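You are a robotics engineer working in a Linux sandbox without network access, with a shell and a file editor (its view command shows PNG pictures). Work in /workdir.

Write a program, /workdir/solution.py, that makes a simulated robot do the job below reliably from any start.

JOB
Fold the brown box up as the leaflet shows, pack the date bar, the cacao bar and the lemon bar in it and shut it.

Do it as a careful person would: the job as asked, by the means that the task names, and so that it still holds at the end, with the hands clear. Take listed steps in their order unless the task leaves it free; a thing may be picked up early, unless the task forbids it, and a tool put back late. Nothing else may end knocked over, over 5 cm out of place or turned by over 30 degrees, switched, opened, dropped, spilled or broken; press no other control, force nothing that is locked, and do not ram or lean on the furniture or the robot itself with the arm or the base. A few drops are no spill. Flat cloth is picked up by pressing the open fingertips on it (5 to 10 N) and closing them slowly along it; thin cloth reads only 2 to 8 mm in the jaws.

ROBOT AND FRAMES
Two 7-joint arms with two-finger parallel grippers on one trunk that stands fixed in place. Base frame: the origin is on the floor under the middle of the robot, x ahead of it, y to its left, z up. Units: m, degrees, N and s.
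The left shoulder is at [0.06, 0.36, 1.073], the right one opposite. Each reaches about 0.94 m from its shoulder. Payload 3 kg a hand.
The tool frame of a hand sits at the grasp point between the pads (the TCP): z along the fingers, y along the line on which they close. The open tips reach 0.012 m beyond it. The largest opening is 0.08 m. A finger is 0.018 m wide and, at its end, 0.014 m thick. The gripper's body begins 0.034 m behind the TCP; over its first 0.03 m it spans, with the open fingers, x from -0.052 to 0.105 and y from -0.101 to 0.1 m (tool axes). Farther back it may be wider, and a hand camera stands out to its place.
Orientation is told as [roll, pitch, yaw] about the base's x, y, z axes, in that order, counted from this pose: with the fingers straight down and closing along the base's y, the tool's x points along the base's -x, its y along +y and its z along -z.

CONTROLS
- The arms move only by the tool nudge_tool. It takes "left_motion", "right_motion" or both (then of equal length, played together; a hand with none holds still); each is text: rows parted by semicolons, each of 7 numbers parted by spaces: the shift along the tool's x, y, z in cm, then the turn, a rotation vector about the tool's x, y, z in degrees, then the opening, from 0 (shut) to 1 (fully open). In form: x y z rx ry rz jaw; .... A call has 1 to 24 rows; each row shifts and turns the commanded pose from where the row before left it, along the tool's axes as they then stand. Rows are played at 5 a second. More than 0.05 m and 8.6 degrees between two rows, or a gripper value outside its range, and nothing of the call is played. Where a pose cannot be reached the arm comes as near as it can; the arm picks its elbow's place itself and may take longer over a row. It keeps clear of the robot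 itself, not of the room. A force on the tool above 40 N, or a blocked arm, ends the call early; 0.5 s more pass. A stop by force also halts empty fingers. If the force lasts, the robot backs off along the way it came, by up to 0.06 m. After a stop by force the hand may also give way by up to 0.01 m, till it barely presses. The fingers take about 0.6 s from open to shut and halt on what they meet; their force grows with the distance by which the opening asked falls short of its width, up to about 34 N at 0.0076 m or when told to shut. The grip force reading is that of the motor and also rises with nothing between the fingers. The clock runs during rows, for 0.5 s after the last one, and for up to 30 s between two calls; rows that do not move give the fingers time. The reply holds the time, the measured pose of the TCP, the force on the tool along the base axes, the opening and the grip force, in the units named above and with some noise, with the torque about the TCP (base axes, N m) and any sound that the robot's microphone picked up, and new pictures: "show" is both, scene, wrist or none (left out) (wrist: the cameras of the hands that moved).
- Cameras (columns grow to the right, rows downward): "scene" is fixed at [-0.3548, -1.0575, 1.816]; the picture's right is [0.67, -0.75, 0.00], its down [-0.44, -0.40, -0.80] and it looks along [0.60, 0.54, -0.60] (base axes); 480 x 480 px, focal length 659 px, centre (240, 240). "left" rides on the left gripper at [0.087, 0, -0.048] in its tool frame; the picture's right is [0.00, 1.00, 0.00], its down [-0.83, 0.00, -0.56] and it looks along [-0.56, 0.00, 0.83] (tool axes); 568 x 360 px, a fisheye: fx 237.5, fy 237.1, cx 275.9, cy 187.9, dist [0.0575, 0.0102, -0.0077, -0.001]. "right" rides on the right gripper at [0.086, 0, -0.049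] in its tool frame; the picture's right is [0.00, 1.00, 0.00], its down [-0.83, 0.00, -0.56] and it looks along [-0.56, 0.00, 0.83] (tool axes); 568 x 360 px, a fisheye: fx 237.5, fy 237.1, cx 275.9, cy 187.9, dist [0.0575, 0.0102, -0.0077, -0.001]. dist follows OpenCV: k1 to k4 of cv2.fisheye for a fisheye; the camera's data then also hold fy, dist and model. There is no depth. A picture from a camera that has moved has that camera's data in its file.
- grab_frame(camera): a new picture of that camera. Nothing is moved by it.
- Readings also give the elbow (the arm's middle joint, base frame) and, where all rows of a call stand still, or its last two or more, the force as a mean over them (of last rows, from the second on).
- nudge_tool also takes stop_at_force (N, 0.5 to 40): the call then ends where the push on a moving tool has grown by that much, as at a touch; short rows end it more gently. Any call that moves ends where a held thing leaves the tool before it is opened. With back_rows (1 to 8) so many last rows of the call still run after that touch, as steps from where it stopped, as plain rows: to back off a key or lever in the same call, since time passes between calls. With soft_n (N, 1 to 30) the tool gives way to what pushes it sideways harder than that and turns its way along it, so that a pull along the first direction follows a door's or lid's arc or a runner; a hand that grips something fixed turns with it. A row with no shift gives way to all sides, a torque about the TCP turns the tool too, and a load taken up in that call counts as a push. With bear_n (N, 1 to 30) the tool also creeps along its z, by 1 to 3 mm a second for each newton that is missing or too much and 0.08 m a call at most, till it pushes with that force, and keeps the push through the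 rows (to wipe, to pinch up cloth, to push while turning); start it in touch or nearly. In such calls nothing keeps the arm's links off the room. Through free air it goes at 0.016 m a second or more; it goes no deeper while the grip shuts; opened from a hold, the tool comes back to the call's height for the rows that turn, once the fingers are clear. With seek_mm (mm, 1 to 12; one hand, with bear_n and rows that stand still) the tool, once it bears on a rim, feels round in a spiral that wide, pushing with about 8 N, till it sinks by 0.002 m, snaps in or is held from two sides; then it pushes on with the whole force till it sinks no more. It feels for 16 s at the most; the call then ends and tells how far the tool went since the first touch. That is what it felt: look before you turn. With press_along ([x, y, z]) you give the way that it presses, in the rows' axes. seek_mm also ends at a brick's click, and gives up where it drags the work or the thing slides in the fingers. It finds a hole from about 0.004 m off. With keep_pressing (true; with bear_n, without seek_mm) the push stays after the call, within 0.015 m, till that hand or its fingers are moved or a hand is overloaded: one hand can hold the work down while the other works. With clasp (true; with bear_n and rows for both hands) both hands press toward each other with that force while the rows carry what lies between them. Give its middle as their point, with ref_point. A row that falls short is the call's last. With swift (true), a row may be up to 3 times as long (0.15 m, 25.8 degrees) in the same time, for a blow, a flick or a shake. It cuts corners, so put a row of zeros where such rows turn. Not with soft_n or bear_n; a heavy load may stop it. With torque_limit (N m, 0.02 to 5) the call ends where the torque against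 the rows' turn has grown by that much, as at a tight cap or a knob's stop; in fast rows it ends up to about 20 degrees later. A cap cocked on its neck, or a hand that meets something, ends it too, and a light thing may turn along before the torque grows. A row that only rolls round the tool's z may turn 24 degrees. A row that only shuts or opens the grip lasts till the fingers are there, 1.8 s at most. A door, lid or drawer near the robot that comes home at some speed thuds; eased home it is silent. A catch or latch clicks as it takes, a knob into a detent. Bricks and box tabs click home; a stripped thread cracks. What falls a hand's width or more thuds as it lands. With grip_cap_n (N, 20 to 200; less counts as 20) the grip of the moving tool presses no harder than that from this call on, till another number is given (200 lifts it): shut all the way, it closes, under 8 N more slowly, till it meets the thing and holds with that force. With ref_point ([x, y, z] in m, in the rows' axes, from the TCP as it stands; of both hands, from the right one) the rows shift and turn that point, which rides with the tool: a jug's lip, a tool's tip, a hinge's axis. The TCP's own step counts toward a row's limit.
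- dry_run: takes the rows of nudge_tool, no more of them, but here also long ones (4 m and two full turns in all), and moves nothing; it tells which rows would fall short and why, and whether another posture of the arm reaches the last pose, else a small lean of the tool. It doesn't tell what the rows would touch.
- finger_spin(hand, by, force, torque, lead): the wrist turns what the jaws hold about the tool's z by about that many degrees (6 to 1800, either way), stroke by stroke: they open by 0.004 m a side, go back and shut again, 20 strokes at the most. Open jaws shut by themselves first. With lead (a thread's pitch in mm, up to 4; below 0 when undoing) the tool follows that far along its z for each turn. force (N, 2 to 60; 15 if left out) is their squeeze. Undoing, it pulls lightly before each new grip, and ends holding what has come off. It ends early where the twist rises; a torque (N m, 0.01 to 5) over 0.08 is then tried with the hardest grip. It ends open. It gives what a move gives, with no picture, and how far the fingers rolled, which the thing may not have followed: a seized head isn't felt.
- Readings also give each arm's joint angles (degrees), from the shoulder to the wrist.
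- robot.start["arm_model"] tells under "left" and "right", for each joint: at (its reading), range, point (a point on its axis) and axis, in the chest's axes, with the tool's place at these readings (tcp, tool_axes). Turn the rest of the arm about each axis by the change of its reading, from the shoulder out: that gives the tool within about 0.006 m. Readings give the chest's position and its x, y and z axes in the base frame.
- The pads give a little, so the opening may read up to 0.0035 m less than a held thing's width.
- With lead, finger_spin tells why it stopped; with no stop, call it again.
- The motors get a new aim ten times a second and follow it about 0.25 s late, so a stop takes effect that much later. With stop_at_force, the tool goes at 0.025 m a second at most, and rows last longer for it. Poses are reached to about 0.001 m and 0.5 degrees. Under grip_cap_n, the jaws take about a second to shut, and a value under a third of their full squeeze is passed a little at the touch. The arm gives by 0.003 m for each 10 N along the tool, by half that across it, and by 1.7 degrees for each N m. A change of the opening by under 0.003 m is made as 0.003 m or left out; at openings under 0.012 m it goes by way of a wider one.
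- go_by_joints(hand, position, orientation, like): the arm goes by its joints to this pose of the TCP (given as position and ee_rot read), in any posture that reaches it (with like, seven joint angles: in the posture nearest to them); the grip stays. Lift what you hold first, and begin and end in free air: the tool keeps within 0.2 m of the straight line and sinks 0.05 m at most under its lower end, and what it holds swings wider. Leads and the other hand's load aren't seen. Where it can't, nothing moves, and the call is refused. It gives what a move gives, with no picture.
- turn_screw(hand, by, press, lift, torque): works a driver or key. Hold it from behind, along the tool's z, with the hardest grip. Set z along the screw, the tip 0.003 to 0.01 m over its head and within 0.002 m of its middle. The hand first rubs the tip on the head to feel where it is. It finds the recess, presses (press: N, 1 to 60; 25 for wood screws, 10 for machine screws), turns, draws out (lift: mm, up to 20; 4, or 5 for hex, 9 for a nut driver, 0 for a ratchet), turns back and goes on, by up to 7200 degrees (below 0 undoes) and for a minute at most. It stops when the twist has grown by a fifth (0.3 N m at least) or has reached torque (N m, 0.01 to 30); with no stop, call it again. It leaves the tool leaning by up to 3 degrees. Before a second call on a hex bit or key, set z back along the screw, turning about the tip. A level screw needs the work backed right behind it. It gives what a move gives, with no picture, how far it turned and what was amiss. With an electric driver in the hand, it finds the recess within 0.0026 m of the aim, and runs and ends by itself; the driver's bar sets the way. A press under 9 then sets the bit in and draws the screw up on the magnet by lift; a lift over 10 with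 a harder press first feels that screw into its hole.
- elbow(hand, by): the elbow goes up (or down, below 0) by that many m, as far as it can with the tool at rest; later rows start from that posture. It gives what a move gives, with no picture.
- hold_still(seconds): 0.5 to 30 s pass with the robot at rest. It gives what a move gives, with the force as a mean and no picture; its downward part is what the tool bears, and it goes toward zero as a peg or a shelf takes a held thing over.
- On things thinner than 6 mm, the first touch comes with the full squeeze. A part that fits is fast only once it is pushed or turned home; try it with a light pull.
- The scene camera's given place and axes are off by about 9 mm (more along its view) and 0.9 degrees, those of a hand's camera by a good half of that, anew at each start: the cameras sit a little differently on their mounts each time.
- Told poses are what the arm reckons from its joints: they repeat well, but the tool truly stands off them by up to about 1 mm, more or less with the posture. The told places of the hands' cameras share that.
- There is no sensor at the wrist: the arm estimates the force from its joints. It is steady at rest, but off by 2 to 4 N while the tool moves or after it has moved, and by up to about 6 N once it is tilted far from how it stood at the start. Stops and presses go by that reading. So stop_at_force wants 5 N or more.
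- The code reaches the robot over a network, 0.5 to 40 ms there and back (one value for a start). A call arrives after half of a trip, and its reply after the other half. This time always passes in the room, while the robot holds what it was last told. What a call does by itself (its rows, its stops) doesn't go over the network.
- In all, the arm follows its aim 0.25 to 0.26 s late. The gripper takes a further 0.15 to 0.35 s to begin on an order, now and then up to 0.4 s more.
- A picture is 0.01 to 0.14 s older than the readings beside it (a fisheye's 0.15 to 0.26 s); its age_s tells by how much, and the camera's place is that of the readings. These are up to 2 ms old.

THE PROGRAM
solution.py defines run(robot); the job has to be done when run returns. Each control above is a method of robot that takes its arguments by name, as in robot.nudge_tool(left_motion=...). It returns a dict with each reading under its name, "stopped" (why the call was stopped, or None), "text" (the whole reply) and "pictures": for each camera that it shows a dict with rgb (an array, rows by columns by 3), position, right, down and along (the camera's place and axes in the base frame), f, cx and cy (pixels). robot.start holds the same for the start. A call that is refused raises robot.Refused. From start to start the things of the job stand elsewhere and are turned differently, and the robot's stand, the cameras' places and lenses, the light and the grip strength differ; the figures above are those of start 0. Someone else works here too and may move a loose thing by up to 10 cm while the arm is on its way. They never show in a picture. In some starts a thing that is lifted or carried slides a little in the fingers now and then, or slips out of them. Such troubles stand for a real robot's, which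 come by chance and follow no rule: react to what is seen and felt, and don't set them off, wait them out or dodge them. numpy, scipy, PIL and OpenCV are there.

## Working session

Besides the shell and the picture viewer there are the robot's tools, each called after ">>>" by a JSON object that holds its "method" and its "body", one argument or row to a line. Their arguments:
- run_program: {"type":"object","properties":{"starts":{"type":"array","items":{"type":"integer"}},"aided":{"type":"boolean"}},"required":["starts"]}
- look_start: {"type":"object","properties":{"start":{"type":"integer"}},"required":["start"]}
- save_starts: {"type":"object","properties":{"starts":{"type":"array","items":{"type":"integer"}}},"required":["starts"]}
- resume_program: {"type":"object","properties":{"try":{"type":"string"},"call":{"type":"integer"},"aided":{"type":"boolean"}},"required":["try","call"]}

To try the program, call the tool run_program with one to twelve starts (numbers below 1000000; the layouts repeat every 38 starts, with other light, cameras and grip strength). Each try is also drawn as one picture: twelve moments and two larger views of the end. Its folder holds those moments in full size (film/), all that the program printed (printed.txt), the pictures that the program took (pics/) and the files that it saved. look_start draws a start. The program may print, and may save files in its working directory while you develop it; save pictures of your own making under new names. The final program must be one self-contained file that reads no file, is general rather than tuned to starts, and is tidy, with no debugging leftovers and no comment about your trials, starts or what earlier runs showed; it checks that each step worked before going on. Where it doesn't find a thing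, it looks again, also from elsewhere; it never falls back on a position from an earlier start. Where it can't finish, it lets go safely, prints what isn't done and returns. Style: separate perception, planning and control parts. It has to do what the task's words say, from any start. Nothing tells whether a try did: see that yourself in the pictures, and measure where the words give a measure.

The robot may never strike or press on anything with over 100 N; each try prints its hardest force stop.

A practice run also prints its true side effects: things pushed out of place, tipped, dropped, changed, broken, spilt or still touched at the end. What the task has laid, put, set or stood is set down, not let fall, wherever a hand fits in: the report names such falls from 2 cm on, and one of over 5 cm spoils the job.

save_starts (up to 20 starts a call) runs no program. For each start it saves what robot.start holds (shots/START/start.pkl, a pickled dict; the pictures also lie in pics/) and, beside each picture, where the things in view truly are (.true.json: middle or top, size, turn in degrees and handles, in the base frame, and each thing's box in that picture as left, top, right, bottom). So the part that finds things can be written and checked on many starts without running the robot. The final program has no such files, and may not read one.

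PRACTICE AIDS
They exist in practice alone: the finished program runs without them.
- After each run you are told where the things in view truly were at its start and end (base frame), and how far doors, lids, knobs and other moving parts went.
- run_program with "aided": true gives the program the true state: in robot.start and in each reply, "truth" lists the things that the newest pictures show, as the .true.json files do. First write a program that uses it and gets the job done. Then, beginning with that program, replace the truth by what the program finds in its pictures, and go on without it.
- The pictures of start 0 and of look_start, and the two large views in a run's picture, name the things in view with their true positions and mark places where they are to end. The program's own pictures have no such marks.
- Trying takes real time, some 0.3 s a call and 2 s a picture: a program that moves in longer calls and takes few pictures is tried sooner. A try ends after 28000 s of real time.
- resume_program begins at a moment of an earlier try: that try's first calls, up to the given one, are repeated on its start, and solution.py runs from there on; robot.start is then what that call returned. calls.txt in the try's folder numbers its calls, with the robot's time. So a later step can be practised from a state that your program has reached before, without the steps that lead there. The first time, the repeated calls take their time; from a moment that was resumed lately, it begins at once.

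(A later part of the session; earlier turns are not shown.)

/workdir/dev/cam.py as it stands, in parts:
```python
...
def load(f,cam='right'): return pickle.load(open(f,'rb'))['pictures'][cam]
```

```bash
cd /workdir; ls dev dev/src runs; cat dev/src/a_base.py dev/src/b_aid.py dev/src/c_plan.py
```

```text
dev:
cam.py
dill_lite.py
e1.py
e2.py
e3.py
e4.py
film.py
gap.py
kin.py
lib0.py
lib1.py
loc.py
reach.py
sim.py
src
sub.py
v

dev/src:
a_base.py
b_aid.py
c_plan.py
d_ctrl.py
e_job.py
z_dev.py

runs:
003_start26
004_start26
005_start26
006_start1
007_start1
008_start1
009_start1
010_start1
011_start1
012_start1
012_start19
012_start9
013_start1
013_start19
013_start9
014_start1
014_start37
015_start1
015_start3
"""Fold a roll-end mailer box, pack three bars in it and shut it."""
import cv2
import numpy as np
from scipy.optimize import least_squares
from scipy.spatial.transform import Rotation

# Lengths are in mm and angles in degrees throughout; heights count from the table top.
# Box frame: origin under the middle of the base, +y toward the lid, +x toward the right side.
HANDS = ("left", "right")
TABLE_Z = 740.0
DOWN = np.diag([-1.0, 1.0, -1.0])
CARD = 3.0
SIDE_X, SIDE_L = 81.5, 43.5
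EAR_Y = 68.3
WALL_Y, WALL_L, TOP_L, INNER_L = 71.5, 43.5, 6.5, 40.5
BACK_L, LID_L = 43.1, 132.8
WING_X, WING_L = 77.0, 36.0
FLAP_Y, FLAP_L = 247.4, 35.6
BAR_NAMES = ("date", "cacao", "lemon")


class Trouble(Exception):
    """A step that cannot be carried out."""


def unit(angle):
    return np.array([np.cos(np.radians(angle)), np.sin(np.radians(angle))])


def wrap(angle, centre=0.0, period=360.0):
    return (angle - centre + period / 2) % period - period / 2 + centre


def turn(vector):
    return Rotation.from_rotvec(vector, degrees=True).as_matrix()


def other(hand):
    return "left" if hand == "right" else "right"


class Place:
    """A pose on the table."""

    def __init__(self, x, y, yaw):
        self.xy = np.array([x, y], float)
        self.yaw = float(yaw)
        self.axes = turn([0, 0, yaw])

    def world(self, points):
        points = np.asarray(points, float)
        n = points.shape[-1]
        return points @ self.axes[:n, :n].T + np.append(self.xy, 0)[:n]

    def local(self, points):
        points = np.asarray(points, float)
        n = points.shape[-1]
        return (points - np.append(self.xy, 0)[:n]) @ self.axes[:n, :n]

    def __repr__(self):
        return "(%.1f, %.1f, %.1f deg)" % (*self.xy, self.yaw)


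ROOM = Place(0, 0, 0)


class Eyes:
    def __init__(self, robot):
        self.robot = robot; self.edge = 527.0; self.T = {}
        self.take(robot.start.get('truth', []))
    def take(self, T):
        for t in T: self.T[t['name']] = t
    def look(self, *cams):
        seen = {}
        for c in cams:
            T = self.robot.grab_frame(camera=c)['truth']; self.take(T)
            seen.update({t['name'][10:]: t['now'] for t in T if 'now' in t})
        b = self.T['brown box']
        print('    SEE', b['centre'], b['yaw'], b['tilt'], {k: float(v) for k, v in seen.items() if abs(v) > 1})
    @property
    def box(self):
        b = self.T['brown box']; return Place(b['centre'][0]*1000, b['centre'][1]*1000, b['yaw'])
    def bar(self, n):
        b = self.T[n + ' bar']; return Place(b['centre'][0]*1000, b['centre'][1]*1000, b['yaw'])


# ------------------------------------------------------------------ planning
# A waypoint is [x, y, z of the TCP, yaw, lean about x, lean about y, opening].
YAW_MIDDLE = {"left": -85.0, "right": 65.0}
TIP = (0, 0, 12)
INNER_CORNER = (-8.5, 0, 11.5)
OUTER_CORNER = (7.5, 0, 12)
PRESS = 9.0


def attitude(way):
    return turn([way[4], way[5], 0]) @ turn([0, 0, way[3]]) @ DOWN


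def waypoint(hand, place, at, facing, lean=0.0, toward=None, jaw=0.0, part=TIP):
    """Put `part` of the tool at `at`, the camera side facing one way and the wrist leaning another."""
    yaw = wrap(place.yaw + facing - 180, YAW_MIDDLE[hand])
    tilt = lean * unit(place.yaw + (facing if toward is None else toward) + 90)
    way = np.array([0, 0, 0, yaw, *tilt, jaw], float)
    way[:3] = place.world(at) - attitude(way) @ part
    return way


def raised(way, by):
    return way + [0, 0, by, 0, 0, 0, 0]


def with_jaw(way, jaw):
    return np.append(way[:6], jaw)


def hold_down(hand, box, at, facing, lean):
    """Shut fingers bearing on flat card."""
    return waypoint(hand, box, (*at, CARD - PRESS), facing, lean, part=OUTER_CORNER if lean else TIP)


def fold_path(hand, box, hinge, outward, length, stop, end_lean):
    """Get under an overhanging panel, carry it round and crease it flat on its parent."""
    def way(uz, lean):
        at = hinge + uz[0] * unit(outward)
        return waypoint(hand, box, (*at, uz[1]), outward, lean, part=INNER_CORNER)

    def face(angle, radius, push=0.0):
        return radius * unit(angle) + (CARD / 2 - push) * unit(angle - 90) + [0, CARD / 2]

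    ramp = 30.0
    below = 12 * unit(270 - ramp)
    enter = [way((length + 9, 15), ramp), way((length + 9, -15), ramp), way((length - 5, -15), ramp)]
    lift = [way(face(a, length) + below, ramp) for a in range(0, 61, 12)]
    over = []
    for a in np.linspace(60, stop, round((stop - 60) / 15) + 1)[1:]:
        share = (a - 60) / (stop - 60)
        radius = np.interp(a, [120, 180], [length - 12, length + 2])
        push = np.interp(a, [60, 135, 165, 180], [1, 4, 3, 4])
        over.append(way(face(a, radius, push), ramp + (end_lean - ramp) * share))
    leave = [way(face(a, length - 8), end_lean) for a in (150, 120, 90) if a < stop] + [way((16, length + 15), end_lean)]
    return enter, lift, over, leave


def at_side(hand, box, side, x, y, z, jaw):
    """Jaws across a side wall; x counts outward from the wall, y from the middle toward this hand's end."""
    end = -1 if hand == "left" else 1
    lean = np.array([4.0 * side, 14.0 * end])
    toward = np.degrees(np.arctan2(lean[1], lean[0]))
    return waypoint(hand, box, (side * (SIDE_X + x), end * y, z), 90 * end, np.linalg.norm(lean), toward, jaw)


def ear_path(hand, box, side, stop):
    """Sweep the ear at this hand's end round with the inner finger."""
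    jaw = 66.0

    def way(angle, radius):
        x, y = radius * unit(90 + angle)
        return at_side(hand, box, side, x + 9 + jaw / 2, EAR_Y + y - 2, 25, jaw)

    return way(-62, 50), [way(a, 32) for a in np.linspace(-25, stop, 8)]


def roll_path(box):
    """Raise the front wall, turn the inner wall over its top and fork it down inside."""
    jaw, ramp, first_x, last_x = 31.0, 38.0, 20.0, -54.0

    def way(uz, lean, across, opening=jaw, x=last_x):
        at = (x, -WALL_Y - uz[0], uz[1])
        inward = np.sign(attitude(waypoint("left", box, at, 180))[:, 1] @ box.axes[:, 1])
        return waypoint("left", box, at, 180, lean, -90, opening, (0, inward * across, 12))

    def face(angle, radius, height=CARD / 2, push=0.0):
        return radius * unit(angle) + (CARD / 2 - push) * unit(angle - 90) + [0, height]

    back, length, top = jaw / 2 + 13.5, WALL_L + TOP_L + INNER_L, WALL_L + CARD / 2
    below = 14 * unit(270 - ramp + 19)
    enter = [way(uz, ramp, back, x=first_x) for uz in ((length + 10, 15), (length + 10, -20), (length - 5, -20))]
    lift = [way(face(a, length) + below - [1.5, 0], ramp, back, x=np.interp(a, [30, 70], [first_x, last_x])) for a in range(0, 71, 10)]
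    lift += [way(face(a, length - 14), lean, back) for a, lean in ((80, 35), (90, 32))]
    over = [way(face(a, r, top), lean, back) for a, r, lean in ((110, 34, 30), (130, 35, 28), (150, 38, 27), (160, 41, 26))]
    over.append(way((0.5, 31), 26, -jaw / 2))
    down = [way((0.5, z), lean, -jaw / 2) for z, lean in ((27, 18), (23, 9), (19, 0))]
    pinch = [way((-TOP_L / 2 - (w - 9.5) / 2, 19), 0, 0, w) for w in (22, 15)] + [way((-TOP_L / 2, 19), 0, 0, 0)] * 3
    return enter, lift, over, down, pinch
```

```bash
cd /workdir; cat dev/src/d_ctrl.py dev/src/e_job.py dev/src/z_dev.py
```

```text
# ------------------------------------------------------------------- control
class Arms:
    """Plays waypoints and keeps track of the commanded poses."""

    def __init__(self, robot):
        self.robot = robot
        self.reply = robot.start
        self.aim = {hand: self.measured(hand) for hand in HANDS}
        self.unsure = set()

    def measured(self, hand):
        axes = Rotation.from_euler("xyz", self.reply[hand + "_ee_rot"], degrees=True).as_matrix()
        swing = np.cross([0, 0, 1], axes[:, 2])
        swing *= np.degrees(np.arccos(min(1.0, axes[2, 2]))) / max(np.linalg.norm(swing), 1e-9)
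        twist = turn(-swing) @ axes
        yaw = wrap(np.degrees(np.arctan2(twist[1, 0], twist[0, 0])), YAW_MIDDLE[hand])
        position = np.array(self.reply[hand + "_position"]) * 1000 - [0, 0, TABLE_Z]
        return np.array([*position, yaw, *swing[:2], min(80.0, self.opening(hand))])

    def opening(self, hand):
        return self.reply[hand + "_opening"] * 1000

    def force(self, hand):
        return np.array(self.reply[hand + "_contact_force"])

    def settle(self, hands):
        """In free air, take up the commanded pose again where a stop has lost it."""
        for hand in self.unsure & set(hands):
            self.aim[hand] = with_jaw(self.measured(hand), self.aim[hand][6])
        self.unsure -= set(hands)

    def play(self, paths, step=40.0, spin=8.0, **options):
        """Move each hand through its waypoints, all starting together."""
        rows = {hand: self.subdivide(self.aim[hand], path, step, spin) for hand, path in paths.items()}
        count = max(len(r) for r in rows.values())
        for first in range(0, count, 24):
            motions = {}
            for hand, ways in rows.items():
                chunk = [ways[min(i, len(ways) - 1)] for i in range(first, min(first + 24, count))]
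                motions[hand + "_motion"] = ";".join(map(self.row, [self.aim[hand]] + chunk, chunk))
                self.aim[hand] = chunk[-1]
            self.reply = self.robot.nudge_tool(**motions, **options)
            debug_reply(self)
            text = self.reply["text"]
            for hand in rows:
                if "commanded pose is now" in text or hand + " hand out of reach" in text:
                    self.aim[hand] = with_jaw(self.measured(hand), self.aim[hand][6])
                    self.unsure.add(hand)
            if self.reply["stopped"]:
                return False
        return True

    @staticmethod
    def subdivide(start, path, step, spin):
        ways = []
        for goal in path:
            change = goal - start
            angle = np.hypot(change[3], np.hypot(*change[4:6])) * 1.05
            n = int(np.ceil(max(np.linalg.norm(change[:3]) / step, angle / spin, 1e-3)))
            ways += [with_jaw(start + change * (i + 1) / n, goal[6]) for i in range(n)]
            start = goal
        return ways

    @staticmethod
    def row(start, goal):
        axes = attitude(start)
        spin = Rotation.from_matrix(axes.T @ attitude(goal)).as_rotvec(degrees=True)
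        return " ".join("%.4f" % v for v in (*(axes.T @ (goal - start)[:3] / 10), *spin, goal[6] / 80))


# ----------------------------------------------------------------------- job
CLEAR = 90.0


class Job:
    def __init__(self, robot):
        self.arms = Arms(robot)
        self.eyes = Eyes(robot)
        self.lane = -200.0

    def travel(self, goals, height=CLEAR):
        """Go up, across and down to each hand's goal."""
        arms = self.arms
        paths = {}
        for hand, goal in goals.items():
            start = arms.aim[hand]
            paths[hand] = [raised(start, height - start[2])] if start[2] < height - 5 else []
            paths[hand].append(raised(goal, max(0, height - goal[2])))
        arms.play(paths)
        arms.settle(goals)
        if any(np.abs(goal - arms.aim[hand]).max() > 0.5 for hand, goal in goals.items()):
            arms.play({hand: [goal] for hand, goal in goals.items()}, 25)

    @staticmethod
    def ease_down(hold):
        return [raised(hold, z) for z in np.arange(PRESS + 3, -1, -3)]

    def aside(self, hand):
        side = 1 if hand == "left" else -1
        return waypoint(hand, ROOM, (520, self.lane + side * 300, 200), 90 * side, jaw=self.arms.aim[hand][6])

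    def drag(self, goal_xy):
        arms, box = self.arms, self.eyes.box
        spot = box.world((0, 30))
        way = waypoint("right", ROOM, (*spot, CARD - 6), 180, jaw=80)
        self.travel({"right": raised(way, 20), "left": self.aside("left")})
        arms.play({"right": [way]}, 5)
        end = way + np.r_[goal_xy - box.xy, np.zeros(5)]
        arms.play({"right": [end]}, 8); report(self, "dragged")
        arms.play({"right": [raised(end, 15), raised(end, 170)]})
        self.eyes.look("right")

    def fold(self, worker, path, hold):
        arms, holder = self.arms, other(worker)
        enter, lift, over, leave = path
        self.travel({worker: raised(enter[0], 10), holder: raised(hold, PRESS + 12)})
        arms.play({worker: enter, holder: self.ease_down(hold)}, 7); report(self, "entered")
        arms.play({worker: lift}, 10); report(self, "lifted")
        arms.play({worker: over}, 12); report(self, "over", worker)
        arms.play({worker: leave}, 25)

    def carry(self, hand, grip, route):
        """Take the box by a standing wall and slide it along the route."""
        arms, box = self.arms, self.eyes.box
        self.travel({hand: grip, other(hand): self.aside(other(hand))})
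        arms.play({hand: [with_jaw(grip, 0)] * 3}); report(self, "gripped")
        path, last = [], box
        for goal in route:
            n = int(max(abs(goal.yaw - last.yaw) / 7.5, np.linalg.norm(goal.xy - last.xy) / 20)) + 1
            for share in np.arange(1, n + 1) / n:
                place = Place(*(last.xy + (goal.xy - last.xy) * share), last.yaw + (goal.yaw - last.yaw) * share)
                spin = place.yaw - box.yaw
                path.append(np.r_[place.world(box.local(grip[:3])), grip[3] + spin, turn([0, 0, spin])[:2, :2] @ grip[4:6], 0])
            last = goal
        arms.play({hand: path}); report(self, "carried")

    def turn_box(self, hand, at, facing, route):
        box = self.eyes.box
        grip = waypoint(hand, box, (*at, 20), facing, jaw=56)
        total = route[-1].yaw - box.yaw
        grip[3] = wrap(grip[3] + total / 2, YAW_MIDDLE[hand], 180) - total / 2
        self.carry(hand, grip, route)
        free = with_jaw(self.arms.aim[hand], 50)
        self.arms.play({hand: [free] * 3 + [raised(free, 150)]})
        self.eyes.look(hand)

    def s0_drag(self):
        box, edge = self.eyes.box, self.eyes.edge
        self.near = 1 if box.axes[0, 0] < 0 else -1
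        self.along = np.interp(wrap(box.yaw, 0, 180), [-30, 0, 20], [10, -35, -48])
        offset = box.axes[:2, :2] @ [self.near * 119, self.near * self.along]
        self.drag(np.array([edge - 36 - offset[0], box.xy[1]]))

    def s1_side(self):
        box, n = self.eyes.box, self.near
        outward = 90 - 90 * n
        path = fold_path("left", box, (n * SIDE_X, n * self.along), outward, SIDE_L, 137, 28)
        self.fold("left", path, hold_down("right", box, (-n * 40, n * 55), outward + 115, 15))

    def s2_turn(self):
        box, edge = self.eyes.box, self.eyes.edge
        yaw = wrap(270, box.yaw)
        self.near = 1 if box.axes[0, 0] < 0 else -1
        self.turn_box("right", (self.near * SIDE_X, 20), 90, [Place(edge + 10, self.lane, box.yaw + (yaw - box.yaw) / 2), Place(edge + 10, self.lane, yaw)])

    def s3_side(self):
        box, n = self.eyes.box, -self.near
        worker = "right" if n > 0 else "left"
        path = fold_path(worker, box, (n * SIDE_X, -46), 90 - 90 * n, SIDE_L, 137, 26)
        self.fold(worker, path, hold_down(other(worker), box, (-n * 40, 35), 90 + 90 * n, 6))

    def ears(self, box, side):
        """With the right hand on the side wall, fold both of its ears."""
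        arms = self.arms
        start, sweep = ear_path("left", box, side, 90)
        self.travel({"left": start})
        arms.play({"left": sweep}, 14); report(self, "swept", "left")
        grip = at_side("left", box, side, 1.5, 54, 22, 40)
        back = ear_path("left", box, side, 45)[1][-1]
        arms.play({"left": [back, raised(back, 35), raised(grip, 38), grip] + [with_jaw(grip, 0)] * 3}, 20); report(self, "left on")
        start, sweep = ear_path("right", box, side, 120)
        free = at_side("right", box, side, 1.5, 52, 22, start[6])
        arms.play({"right": [free] * 3 + [raised(free, 35), raised(start, 32), start]}, 25)
        pinch = [at_side("right", box, side, x, 39, 25, w) for x, w in ((-2, 48), (-2, 30), (-1, 16), (0, 7), (0, 7))]
        arms.play({"right": sweep + pinch}, 14); report(self, "pinched", "right")
        free = at_side("right", box, side, -6, 39, 25, 44)
        arms.play({"right": [free] * 3 + [raised(free, 60)]}, 20)
        arms.play({"left": [grip] * 3 + [raised(grip, 65)]}, 20)

    def s4_ears(self):
        box = self.eyes.box
        goal = Place(self.eyes.edge + 35, self.lane, wrap(205, box.yaw))
        self.carry("right", at_side("right", box, 1, 1.5, 52, 22, 60), [goal])
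        self.ears(goal, 1)
        self.eyes.look("right", "left")

    def s5_ears(self):
        box = self.eyes.box
        grip = at_side("right", box, -1, 1.5, 52, 22, 60)
        self.travel({"right": grip, "left": raised(ear_path("left", box, -1, 90)[0], 70)})
        self.arms.play({"right": [with_jaw(grip, 0)] * 3}); report(self, "gripped")
        self.ears(box, -1)
        self.eyes.look("right", "left")

    def s6_roll(self):
        arms, box = self.arms, self.eyes.box
        enter, lift, over, down, pinch = roll_path(box)
        hold = hold_down("right", box, (48, 42), 90, 4)
        self.travel({"left": raised(enter[0], 10), "right": raised(hold, PRESS + 12)})
        arms.play({"left": enter, "right": self.ease_down(hold)}, 7); report(self, "entered")
        arms.play({"left": lift}, 12); report(self, "lifted", "left")
        arms.play({"left": over}, 10); report(self, "over", "left")
        arms.play({"right": [raised(hold, 75), self.aside("right")]}, 25)
        arms.play({"left": down}, 5); report(self, "down", "left")
        arms.play({"left": pinch}, 5); report(self, "pinched", "left")
        free = with_jaw(pinch[-1], 40)
        arms.play({"left": [free] * 3 + [raised(free, 100)]}, 20)
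        self.eyes.look("left")


FIRST, LAST = 0, 99
JOINTS = False
def debug_reply(arms):
    for ln in arms.reply['text'].split('\n'):
        if not ln.startswith(('stops so far','t:','left_','right_','chest','left joints','right joints')): print('  >',ln[:300])
def report(job, tag, cam=None):
    a = job.arms; out = '%-9s t %.1f' % (tag, a.reply['t'])
    for h in HANDS:
        e = a.measured(h) - a.aim[h]; f = a.force(h)
        out += ' | %s e(%.1f %.1f %.1f) F(%.1f %.1f %.1f) w%.1f g%.0f' % (h[0], *e[:3], *f, a.opening(h), a.reply[h + '_grip_force']) + (' q' + ','.join('%.0f' % v for v in a.reply[h + '_joint angles']) if JOINTS else '')
    print(out)
    if type(a.robot).__name__ == 'Sim': a.robot.note(tag)
    if cam: job.eyes.look(cam)
def run(robot):
    job = Job(robot)
    local = type(robot).__name__ == 'Sim'
    if local and robot.saved: job.arms.aim, vars_ = robot.saved; job.__dict__.update(vars_)
    for k, name in sorted((int(n[1:].split('_')[0]), n) for n in dir(job) if n[0] == 's' and n[1].isdigit()):
        if FIRST <= k <= LAST:
            print('==', name)
            if local: robot.stage(k, name, (job.arms.aim, {a: b for a, b in job.__dict__.items() if a not in ('arms', 'eyes')}))
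            getattr(job, name)()
    if local: robot.stage(LAST + 1, 'end', (job.arms.aim, {a: b for a, b in job.__dict__.items() if a not in ('arms', 'eyes')}))
```

View /workdir/start0/pics/000_scene.png

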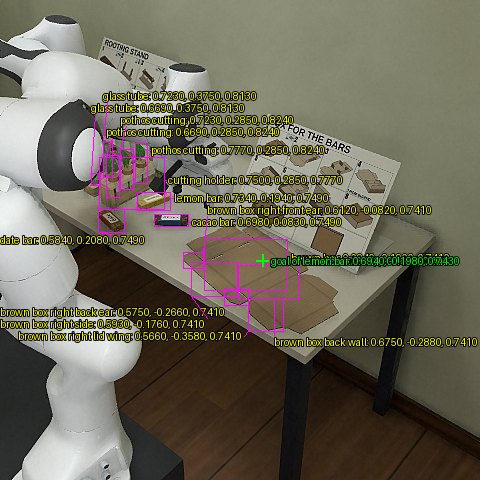

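```bash
cd /workdir; ls runs/015_start1 runs/015_start1/* | head -60; cat runs/015_start1/printed.txt | cut -c1-250; cat runs/015_start1/calls.txt | cut -c1-120; cat shots/1/pics/000_scene.true.json | head -c 5000; ls dev/v
```

```text
runs/015_start1/calls.txt
runs/015_start1/film.png
runs/015_start1/printed.txt
runs/015_start1/solution.py

runs/015_start1:
calls.txt
film
film.png
pics
printed.txt
solution.py

runs/015_start1/film:
00_0s.png
01_5s.png
02_12s.png
03_17s.png
04_22s.png
05_28s.png
06_28s.png
07_33s.png
08_38s.png
09_44s.png
10_49s.png
11_50s.png

runs/015_start1/pics:
000_left.json
000_left.png
000_right.json
000_right.png
000_scene.json
000_scene.png
007_right.json
007_right.png
015_left.json
015_left.png
017_left.json
017_left.png
019_left.json
019_left.png
021_left.json
021_left.png
024_left.json
024_left.png
033_right.json
033_right.png
041_left.json
041_left.png
043_left.json
043_left.png
045_left.json
045_left.png
048_left.json
048_left.png
== s0_drag
dragged   t 6.9 | l e(-0.1 0.4 -0.7) F(-0.3 1.0 -0.7) w80.0 g0 q16,6,14,130,-2,44,-59 | r e(2.9 0.4 5.9) F(3.9 0.5 11.4) w80.0 g0 q15,36,2,120,-2,24,19
    SEE [0.618, -0.162, 0.741] 176.0 0 {}
== s1_side
entered   t 15.4 | l e(-0.0 -0.0 -0.5) F(-0.1 1.8 -2.3) w0.0 g34 q68,49,-22,108,-51,9,102 | r e(0.6 -0.1 9.0) F(-6.6 -1.7 20.3) w0.0 g32 q-11,44,23,109,-3,32,-103
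lifted    t 17.1 | l e(-1.4 1.2 -1.2) F(-4.3 2.8 -3.9) w0.0 g34 q64,44,-19,109,-49,12,95 | r e(3.7 -0.7 9.0) F(-0.3 0.1 17.5) w0.0 g32 q-11,44,23,109,-3,32,-103
over      t 18.3 | l e(-0.9 -0.2 -0.1) F(-4.8 1.6 0.7) w0.0 g34 q51,44,-6,105,-39,18,79 | r e(3.8 -0.6 9.0) F(0.1 0.1 17.5) w0.0 g32 q-11,44,23,109,-3,32,-103
    SEE [0.624, -0.161, 0.741] 175.0 0 {'right side': 97.1, 'left back ear': 1.6}
over      t 19.2 | l e(-1.3 -0.6 1.5) F(-5.1 1.4 1.7) w0.0 g34 q48,44,-3,103,-36,20,75 | r e(3.8 -0.5 9.0) F(0.5 0.5 17.5) w0.0 g32 q-11,44,23,109,-3,32,-103
    SEE [0.624, -0.161, 0.741] 175.0 0 {'right side': 111.9, 'left back ear': 1.6}
over      t 20.2 | l e(-1.8 -0.1 0.1) F(-5.1 0.3 0.9) w0.0 g34 q45,46,0,100,-34,23,71 | r e(3.8 -0.5 9.0) F(0.5 0.6 17.4) w0.0 g32 q-11,44,23,109,-3,32,-103
    SEE [0.624, -0.161, 0.741] 175.0 0 {'right side': 129.6, 'left back ear': 1.6}
over      t 21.3 | l e(-3.6 -0.5 2.5) F(-11.1 4.0 6.3) w0.0 g34 q42,47,3,98,-31,25,67 | r e(4.6 -1.1 8.8) F(1.7 -1.6 17.4) w0.0 g32 q-11,44,23,109,-3,32,-103
    SEE [0.625, -0.161, 0.741] 175.0 0 {'right side': 140.1, 'right front ear': -10.1, 'left back ear': 1.4, 'right back ear': -10.1}
  > left hand out of reach, approached as far as the arm can: row 3 (row 3: the arm would meet the other arm; short by 0.003 m and 1.0 degrees)
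over      t 22.5 | l e(0.0 0.0 0.0) F(-12.0 4.1 11.8) w0.0 g34 q40,48,4,96,-30,27,64 | r e(5.3 -2.1 9.0) F(4.4 -2.0 16.4) w0.0 g32 q-11,44,23,109,-3,32,-103
    SEE [0.627, -0.162, 0.741] 174.0 0 {'right side': 146.6, 'right front ear': -27.2, 'left back ear': 1.4, 'right back ear': -27.2}
== s2_turn
gripped   t 30.0 | l e(3.7 1.1 -6.8) F(-0.7 -0.2 0.1) w0.0 g34 q-2,8,31,130,-6,44,-56 | r e(-0.7 -0.4 0.6) F(0.0 -0.1 1.8) w2.5 g44 q9,29,10,132,-14,20,-53
carried   t 33.4 | l e(3.7 1.2 -6.8) F(0.1 0.7 -0.7) w0.0 g34 q-2,8,31,130,-6,44,-56 | r e(0.1 -0.2 0.0) F(-0.8 -1.2 1.2) w2.5 g44 q-22,31,27,133,-36,23,-146
    SEE [0.536, -0.2, 0.742] -90.0 0 {'right side': 76.8, 'right back ear': -9.9, 'right front ear': -9.8}
== s3_side
entered   t 42.1 | l e(2.3 2.0 -6.9) F(-0.4 2.4 0.0) w0.0 g34 q5,54,35,120,1,-2,-67 | r e(0.8 0.2 8.9) F(-4.7 -1.1 19.7) w0.0 g31 q-9,34,19,130,-16,18,-68
lifted    t 43.9 | l e(2.9 4.5 -6.0) F(-2.1 9.1 -0.9) w0.0 g34 q6,48,36,121,3,2,-64 | r e(2.8 -2.5 8.5) F(-0.4 -6.0 18.8) w0.0 g31 q-9,34,19,130,-16,18,-68
over      t 45.6 | l e(2.4 4.0 -7.1) F(-3.9 6.9 -0.8) w0.0 g34 q20,46,24,111,1,14,-55 | r e(3.4 -2.6 8.9) F(2.5 -6.3 17.9) w0.0 g30 q-9,34,19,130,-16,17,-68
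    SEE [0.538, -0.204, 0.741] -89.0 0 {'left side': 94.2, 'right side': 76.7, 'right back ear': -9.8, 'left back ear': 1.1, 'right front ear': -9.8}
over      t 46.7 | l e(1.9 3.2 -6.4) F(-4.9 6.8 2.3) w0.0 g34 q24,47,21,106,0,18,-53 | r e(3.5 -2.5 8.9) F(1.9 -7.0 18.6) w0.0 g31 q-9,34,19,130,-16,17,-68
    SEE [0.539, -0.203, 0.741] -89.0 0 {'left side': 118.5, 'right side': 76.7, 'right back ear': -9.8, 'left back ear': 1.1, 'right front ear': -9.8}
over      t 47.9 | l e(1.4 5.0 -5.6) F(-6.1 10.8 3.8) w0.0 g34 q27,48,18,102,-1,22,-50 | r e(3.8 -2.4 8.9) F(3.5 -6.0 17.1) w0.0 g30 q-9,34,19,129,-16,17,-68
    SEE [0.539, -0.203, 0.741] -90.0 0 {'left side': 136.3, 'right side': 76.7, 'right back ear': -9.8, 'left back ear': -3.1, 'left front ear': -3.1, 'right front ear': -9.8}
over      t 49.0 | l e(2.3 8.2 -2.6) F(-10.8 20.1 13.1) w0.0 g34 q30,48,16,99,-3,26,-48 | r e(4.5 -4.6 8.8) F(4.0 -11.0 15.6) w0.0 g31 q-9,34,19,129,-16,17,-68
    SEE [0.541, -0.206, 0.741] -91.0 0 {'left side': 144.0, 'right side': 76.7, 'right back ear': -9.8, 'left back ear': -19.3, 'left front ear': -19.3, 'right front ear': -9.8}
1 3.0 s nudge_tool
2 4.1 s nudge_tool
3 5.4 s nudge_tool
4 6.9 s nudge_tool
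5 8.4 s nudge_tool
6 8.4 s grab_frame
7 12.0 s nudge_tool
8 13.1 s nudge_tool
9 15.4 s nudge_tool
10 17.1 s nudge_tool
11 18.3 s nudge_tool
12 18.3 s grab_frame
13 19.2 s nudge_tool
14 19.2 s grab_frame
15 20.2 s nudge_tool
16 20.2 s grab_frame
17 21.3 s nudge_tool
18 21.4 s grab_frame
19 22.5 s nudge_tool
20 22.5 s grab_frame
21 23.9 s nudge_tool
22 27.0 s nudge_tool
23 28.1 s nudge_tool
24 30.0 s nudge_tool
25 33.4 s nudge_tool
26 35.4 s nudge_tool
27 35.4 s grab_frame
28 38.5 s nudge_tool
29 39.6 s nudge_tool
30 42.1 s nudge_tool
31 43.9 s nudge_tool
32 45.6 s nudge_tool
33 45.6 s grab_frame
34 46.7 s nudge_tool
35 46.7 s grab_frame
36 47.9 s nudge_tool
37 47.9 s grab_frame
38 49.0 s nudge_tool
39 49.0 s grab_frame
40 50.4 s nudge_tool
{"time_s": 0.0, "things": [{"name": "brown box", "centre": [0.642, -0.163, 0.741], "size": [0.163, 0.143, 0.003], "yaw": 176.0, "tilt": 0, "foot_top_z": [0.74, 0.743], "box": [213, 198, 312, 272]}, {"name": "date bar", "centre": [0.613, 0.154, 0.749], "size": [0.034, 0.095, 0.019], "yaw": 143.0, "tilt": 0, "foot_top_z": [0.74, 0.759], "box": [184, 366, 209, 399]}, {"name": "brown box inside", "top": [0.642, -0.164, 0.743], "size": [0.136, 0.106], "yaw": 176.0}, {"name": "cacao bar", "centre": [0.695, 0.129, 0.749], "size": [0.034, 0.095, 0.019], "yaw": 174.0, "tilt": 0, "foot_top_z": [0.74, 0.759], "box": [155, 321, 198, 374]}, {"name": "lemon bar", "centre": [0.808, 0.141, 0.749], "size": [0.034, 0.095, 0.019], "yaw": -93.0, "tilt": 0, "foot_top_z": [0.74, 0.759], "box": [94, 311, 146, 348]}, {"name": "brown box right side", "centre": [0.539, -0.156, 0.741], "moves": "turns", "axis": [0.07, 1.0, 0.0], "pivot": [0.561, -0.157, 0.741], "now": 0.0, "shut_open": [90.0, 0.0], "box": [287, 226, 330, 286]}, {"name": "pothos cutting", "centre":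 [0.669, 0.285, 0.824], "size": [0.037, 0.032, 0.132], "yaw": -20.0, "tilt": 0, "foot_top_z": [0.758, 0.89], "box": [120, 414, 150, 439]}, {"name": "brown box right front ear", "centre": [0.546, -0.061, 0.741], "handles": [[0.551, -0.04, 0.741]], "moves": "turns", "axis": [1.0, -0.07, 0.0], "pivot": [0.543, -0.088, 0.741], "now": -0.0, "shut_open": [90.0, 0.0]}, {"name": "brown box right back ear", "centre": [0.533, -0.248, 0.741], "handles": [[0.536, -0.266, 0.741]], "moves": "turns", "axis": [-1.0, 0.07, 0.0], "pivot": [0.534, -0.224, 0.741], "now": 0.0, "shut_open": [90.0, 0.0], "box": [313, 213, 334, 233]}, {"name": "pothos cutting", "centre": [0.723, 0.285, 0.824], "size": [0.037, 0.032, 0.132], "yaw": 20.0, "tilt": 0, "foot_top_z": [0.758, 0.89], "box": [90, 401, 120, 425]}, {"name": "brown box front wall", "centre": [0.648, -0.07, 0.741], "moves": "turns", "axis": [1.0, -0.07, 0.0], "pivot": [0.647, -0.091, 0.741], "now": -0.0, "shut_open": [90.0, 0.0], "box": [202, 246, 258, 275]}, {"name": "brown box back wall", "centre": [0.636, -0.256, 0.741], "moves": "turns", "axis": [-1.0, 0.07, 0.0], "pivot": [0.637, -0.234, 0.741], "now": -0.0, "shut_open": [90.0, 0.0], "box": [244, 184, 315, 225]}, {"name": "brown box wall top", "centre": [0.65, -0.045, 0.741], "moves": "turns", "axis": [1.0, -0.07, 0.0], "pivot": [0.65, -0.048, 0.741], "now": -0.0, "shut_open": [90.0, 0.0], "box": [203, 263, 230, 277]}, {"name": "glass tube", "centre": [0.669, 0.375, 0.813], "size": [0.027, 0.027, 0.135], "yaw": -90.0, "tilt": 0, "foot_top_z": [0.746, 0.881], "box": [88, 473, 114, 480]}, {"name": "brown box inner wall", "centre": [0.652, -0.02, 0.741], "handles": [[0.653, -0.007, 0.741]], "moves": "turns", "axis": [1.0, -0.07, 0.0], "pivot": [0.65, -0.041, 0.741], "now": 0.0, "shut_open":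 [90.0, 0.0], "box": [193, 265, 227, 293]}, {"name": "brown box right lid wing", "centre": [0.537, -0.34, 0.741], "handles": [[0.525, -0.349, 0.741]], "moves": "turns", "axis": [0.07, 1.0, 0.0], "pivot": [0.553, -0.338, 0.741], "now": 0.0, "shut_open": [90.0, 0.0], "box": [332, 175, 350, 206]}]}a.png
f.png
sc0.png
sc20.png
```

View /workdir/runs/015_start1/film.png

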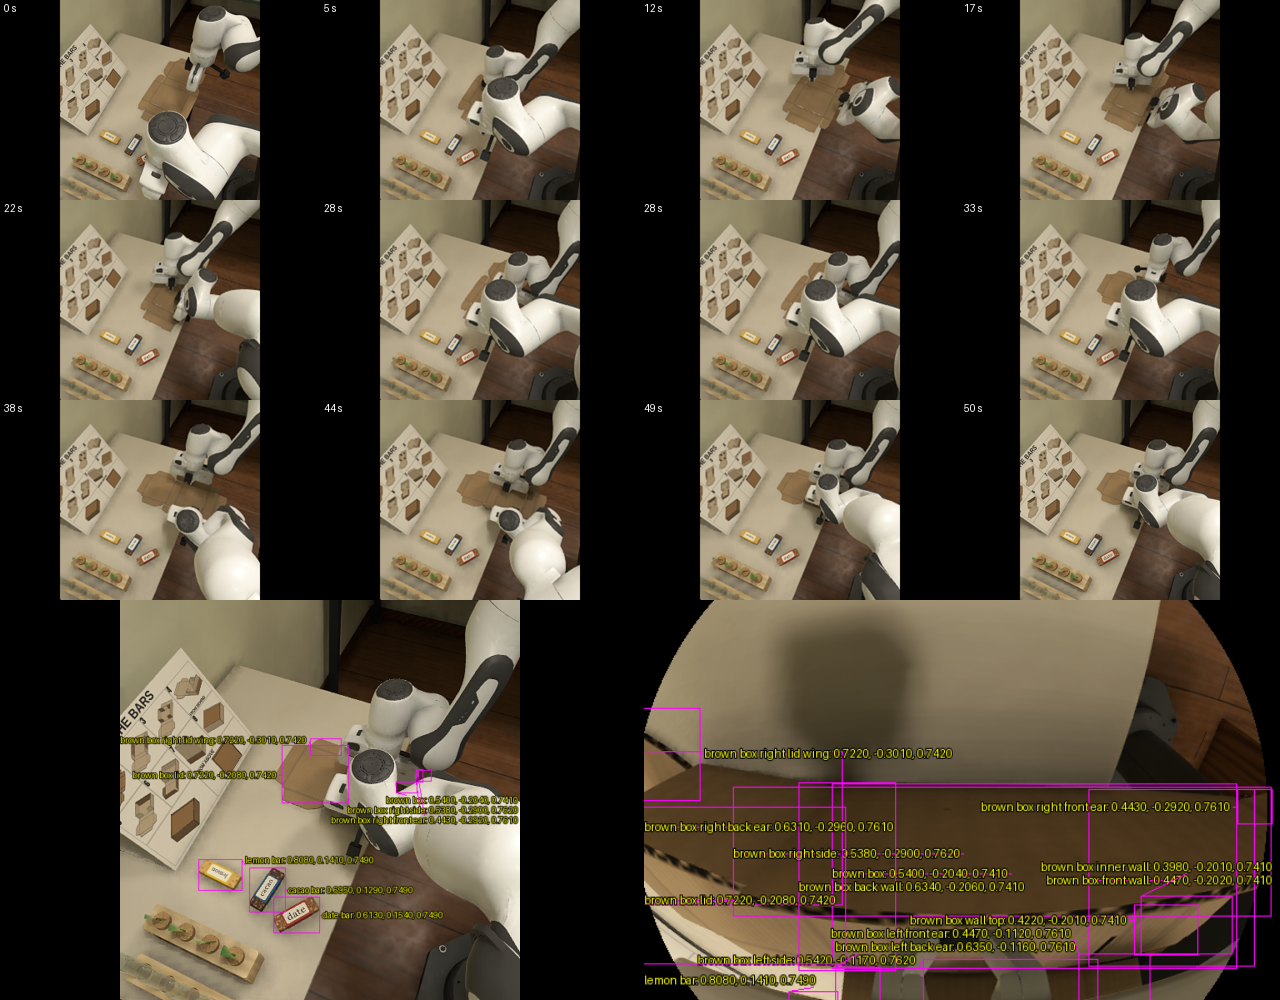

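```bash
cd /workdir; ls runs/003_start26/pics runs/004_start26/pics runs/005_start26/pics | head -100; python3 - <<'E'
import json
T=json.load(open('shots/1/pics/000_scene.true.json'))['things']
for t in T:
    if 'brown' in t['name'] or 'goal' in t['name']: print({k:v for k,v in t.items() if k!='box'})
E
```

```text
runs/003_start26/pics:
000_left.json
000_left.png
000_right.json
000_right.png
000_scene.json
000_scene.png
002_right.json
002_right.png
004_right.json
004_right.png
007_right.json
007_right.png
009_right.json
009_right.png
010_scene.json
010_scene.png

runs/004_start26/pics:
000_left.json
000_left.png
000_right.json
000_right.png
000_scene.json
000_scene.png
003_right.json
003_right.png
007_right.json
007_right.png
010_right.json
010_right.png
014_right.json
014_right.png
017_right.json
017_right.png
021_right.json
021_right.png
024_right.json
024_right.png
027_right.json
027_right.png
032_right.json
032_right.png
036_right.json
036_right.png
039_right.json
039_right.png
046_right.json
046_right.png
047_left.json
047_left.png
050_right.json
050_right.png
054_right.json
054_right.png
055_scene.json
055_scene.png

runs/005_start26/pics:
000_left.json
000_left.png
000_right.json
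000_right.png
000_scene.json
000_scene.png
010_scene.json
010_scene.png
011_left.json
011_left.png
012_right.json
012_right.png
{'name': 'brown box', 'centre': [0.642, -0.163, 0.741], 'size': [0.163, 0.143, 0.003], 'yaw': 176.0, 'tilt': 0, 'foot_top_z': [0.74, 0.743]}
{'name': 'brown box inside', 'top': [0.642, -0.164, 0.743], 'size': [0.136, 0.106], 'yaw': 176.0}
{'name': 'brown box right side', 'centre': [0.539, -0.156, 0.741], 'moves': 'turns', 'axis': [0.07, 1.0, 0.0], 'pivot': [0.561, -0.157, 0.741], 'now': 0.0, 'shut_open': [90.0, 0.0]}
{'name': 'brown box right front ear', 'centre': [0.546, -0.061, 0.741], 'handles': [[0.551, -0.04, 0.741]], 'moves': 'turns', 'axis': [1.0, -0.07, 0.0], 'pivot': [0.543, -0.088, 0.741], 'now': -0.0, 'shut_open': [90.0, 0.0]}
{'name': 'brown box right back ear', 'centre': [0.533, -0.248, 0.741], 'handles': [[0.536, -0.266, 0.741]], 'moves': 'turns', 'axis': [-1.0, 0.07, 0.0], 'pivot': [0.534, -0.224, 0.741], 'now': 0.0, 'shut_open': [90.0, 0.0]}
{'name': 'brown box front wall', 'centre': [0.648, -0.07, 0.741], 'moves': 'turns', 'axis': [1.0, -0.07, 0.0], 'pivot': [0.647, -0.091, 0.741], 'now': -0.0, 'shut_open': [90.0, 0.0]}
{'name': 'brown box back wall', 'centre': [0.636, -0.256, 0.741], 'moves': 'turns', 'axis': [-1.0, 0.07, 0.0], 'pivot': [0.637, -0.234, 0.741], 'now': -0.0, 'shut_open': [90.0, 0.0]}
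{'name': 'brown box wall top', 'centre': [0.65, -0.045, 0.741], 'moves': 'turns', 'axis': [1.0, -0.07, 0.0], 'pivot': [0.65, -0.048, 0.741], 'now': -0.0, 'shut_open': [90.0, 0.0]}
{'name': 'brown box inner wall', 'centre': [0.652, -0.02, 0.741], 'handles': [[0.653, -0.007, 0.741]], 'moves': 'turns', 'axis': [1.0, -0.07, 0.0], 'pivot': [0.65, -0.041, 0.741], 'now': 0.0, 'shut_open': [90.0, 0.0]}
{'name': 'brown box right lid wing', 'centre': [0.537, -0.34, 0.741], 'handles': [[0.525, -0.349, 0.741]], 'moves': 'turns', 'axis': [0.07, 1.0, 0.0], 'pivot': [0.553, -0.338, 0.741], 'now': 0.0, 'shut_open': [90.0, 0.0]}
```

```bash
cd /workdir; python3 - <<'E'
import cv2,numpy as np
ims=[cv2.imread(f'runs/003_start26/pics/{n}_right.png') for n in ('002','004','007','009')]
cv2.imwrite('dev/v/a.png',np.vstack([np.hstack(ims[:2]),np.hstack(ims[2:])]))
E
```

```text
(no output)
```

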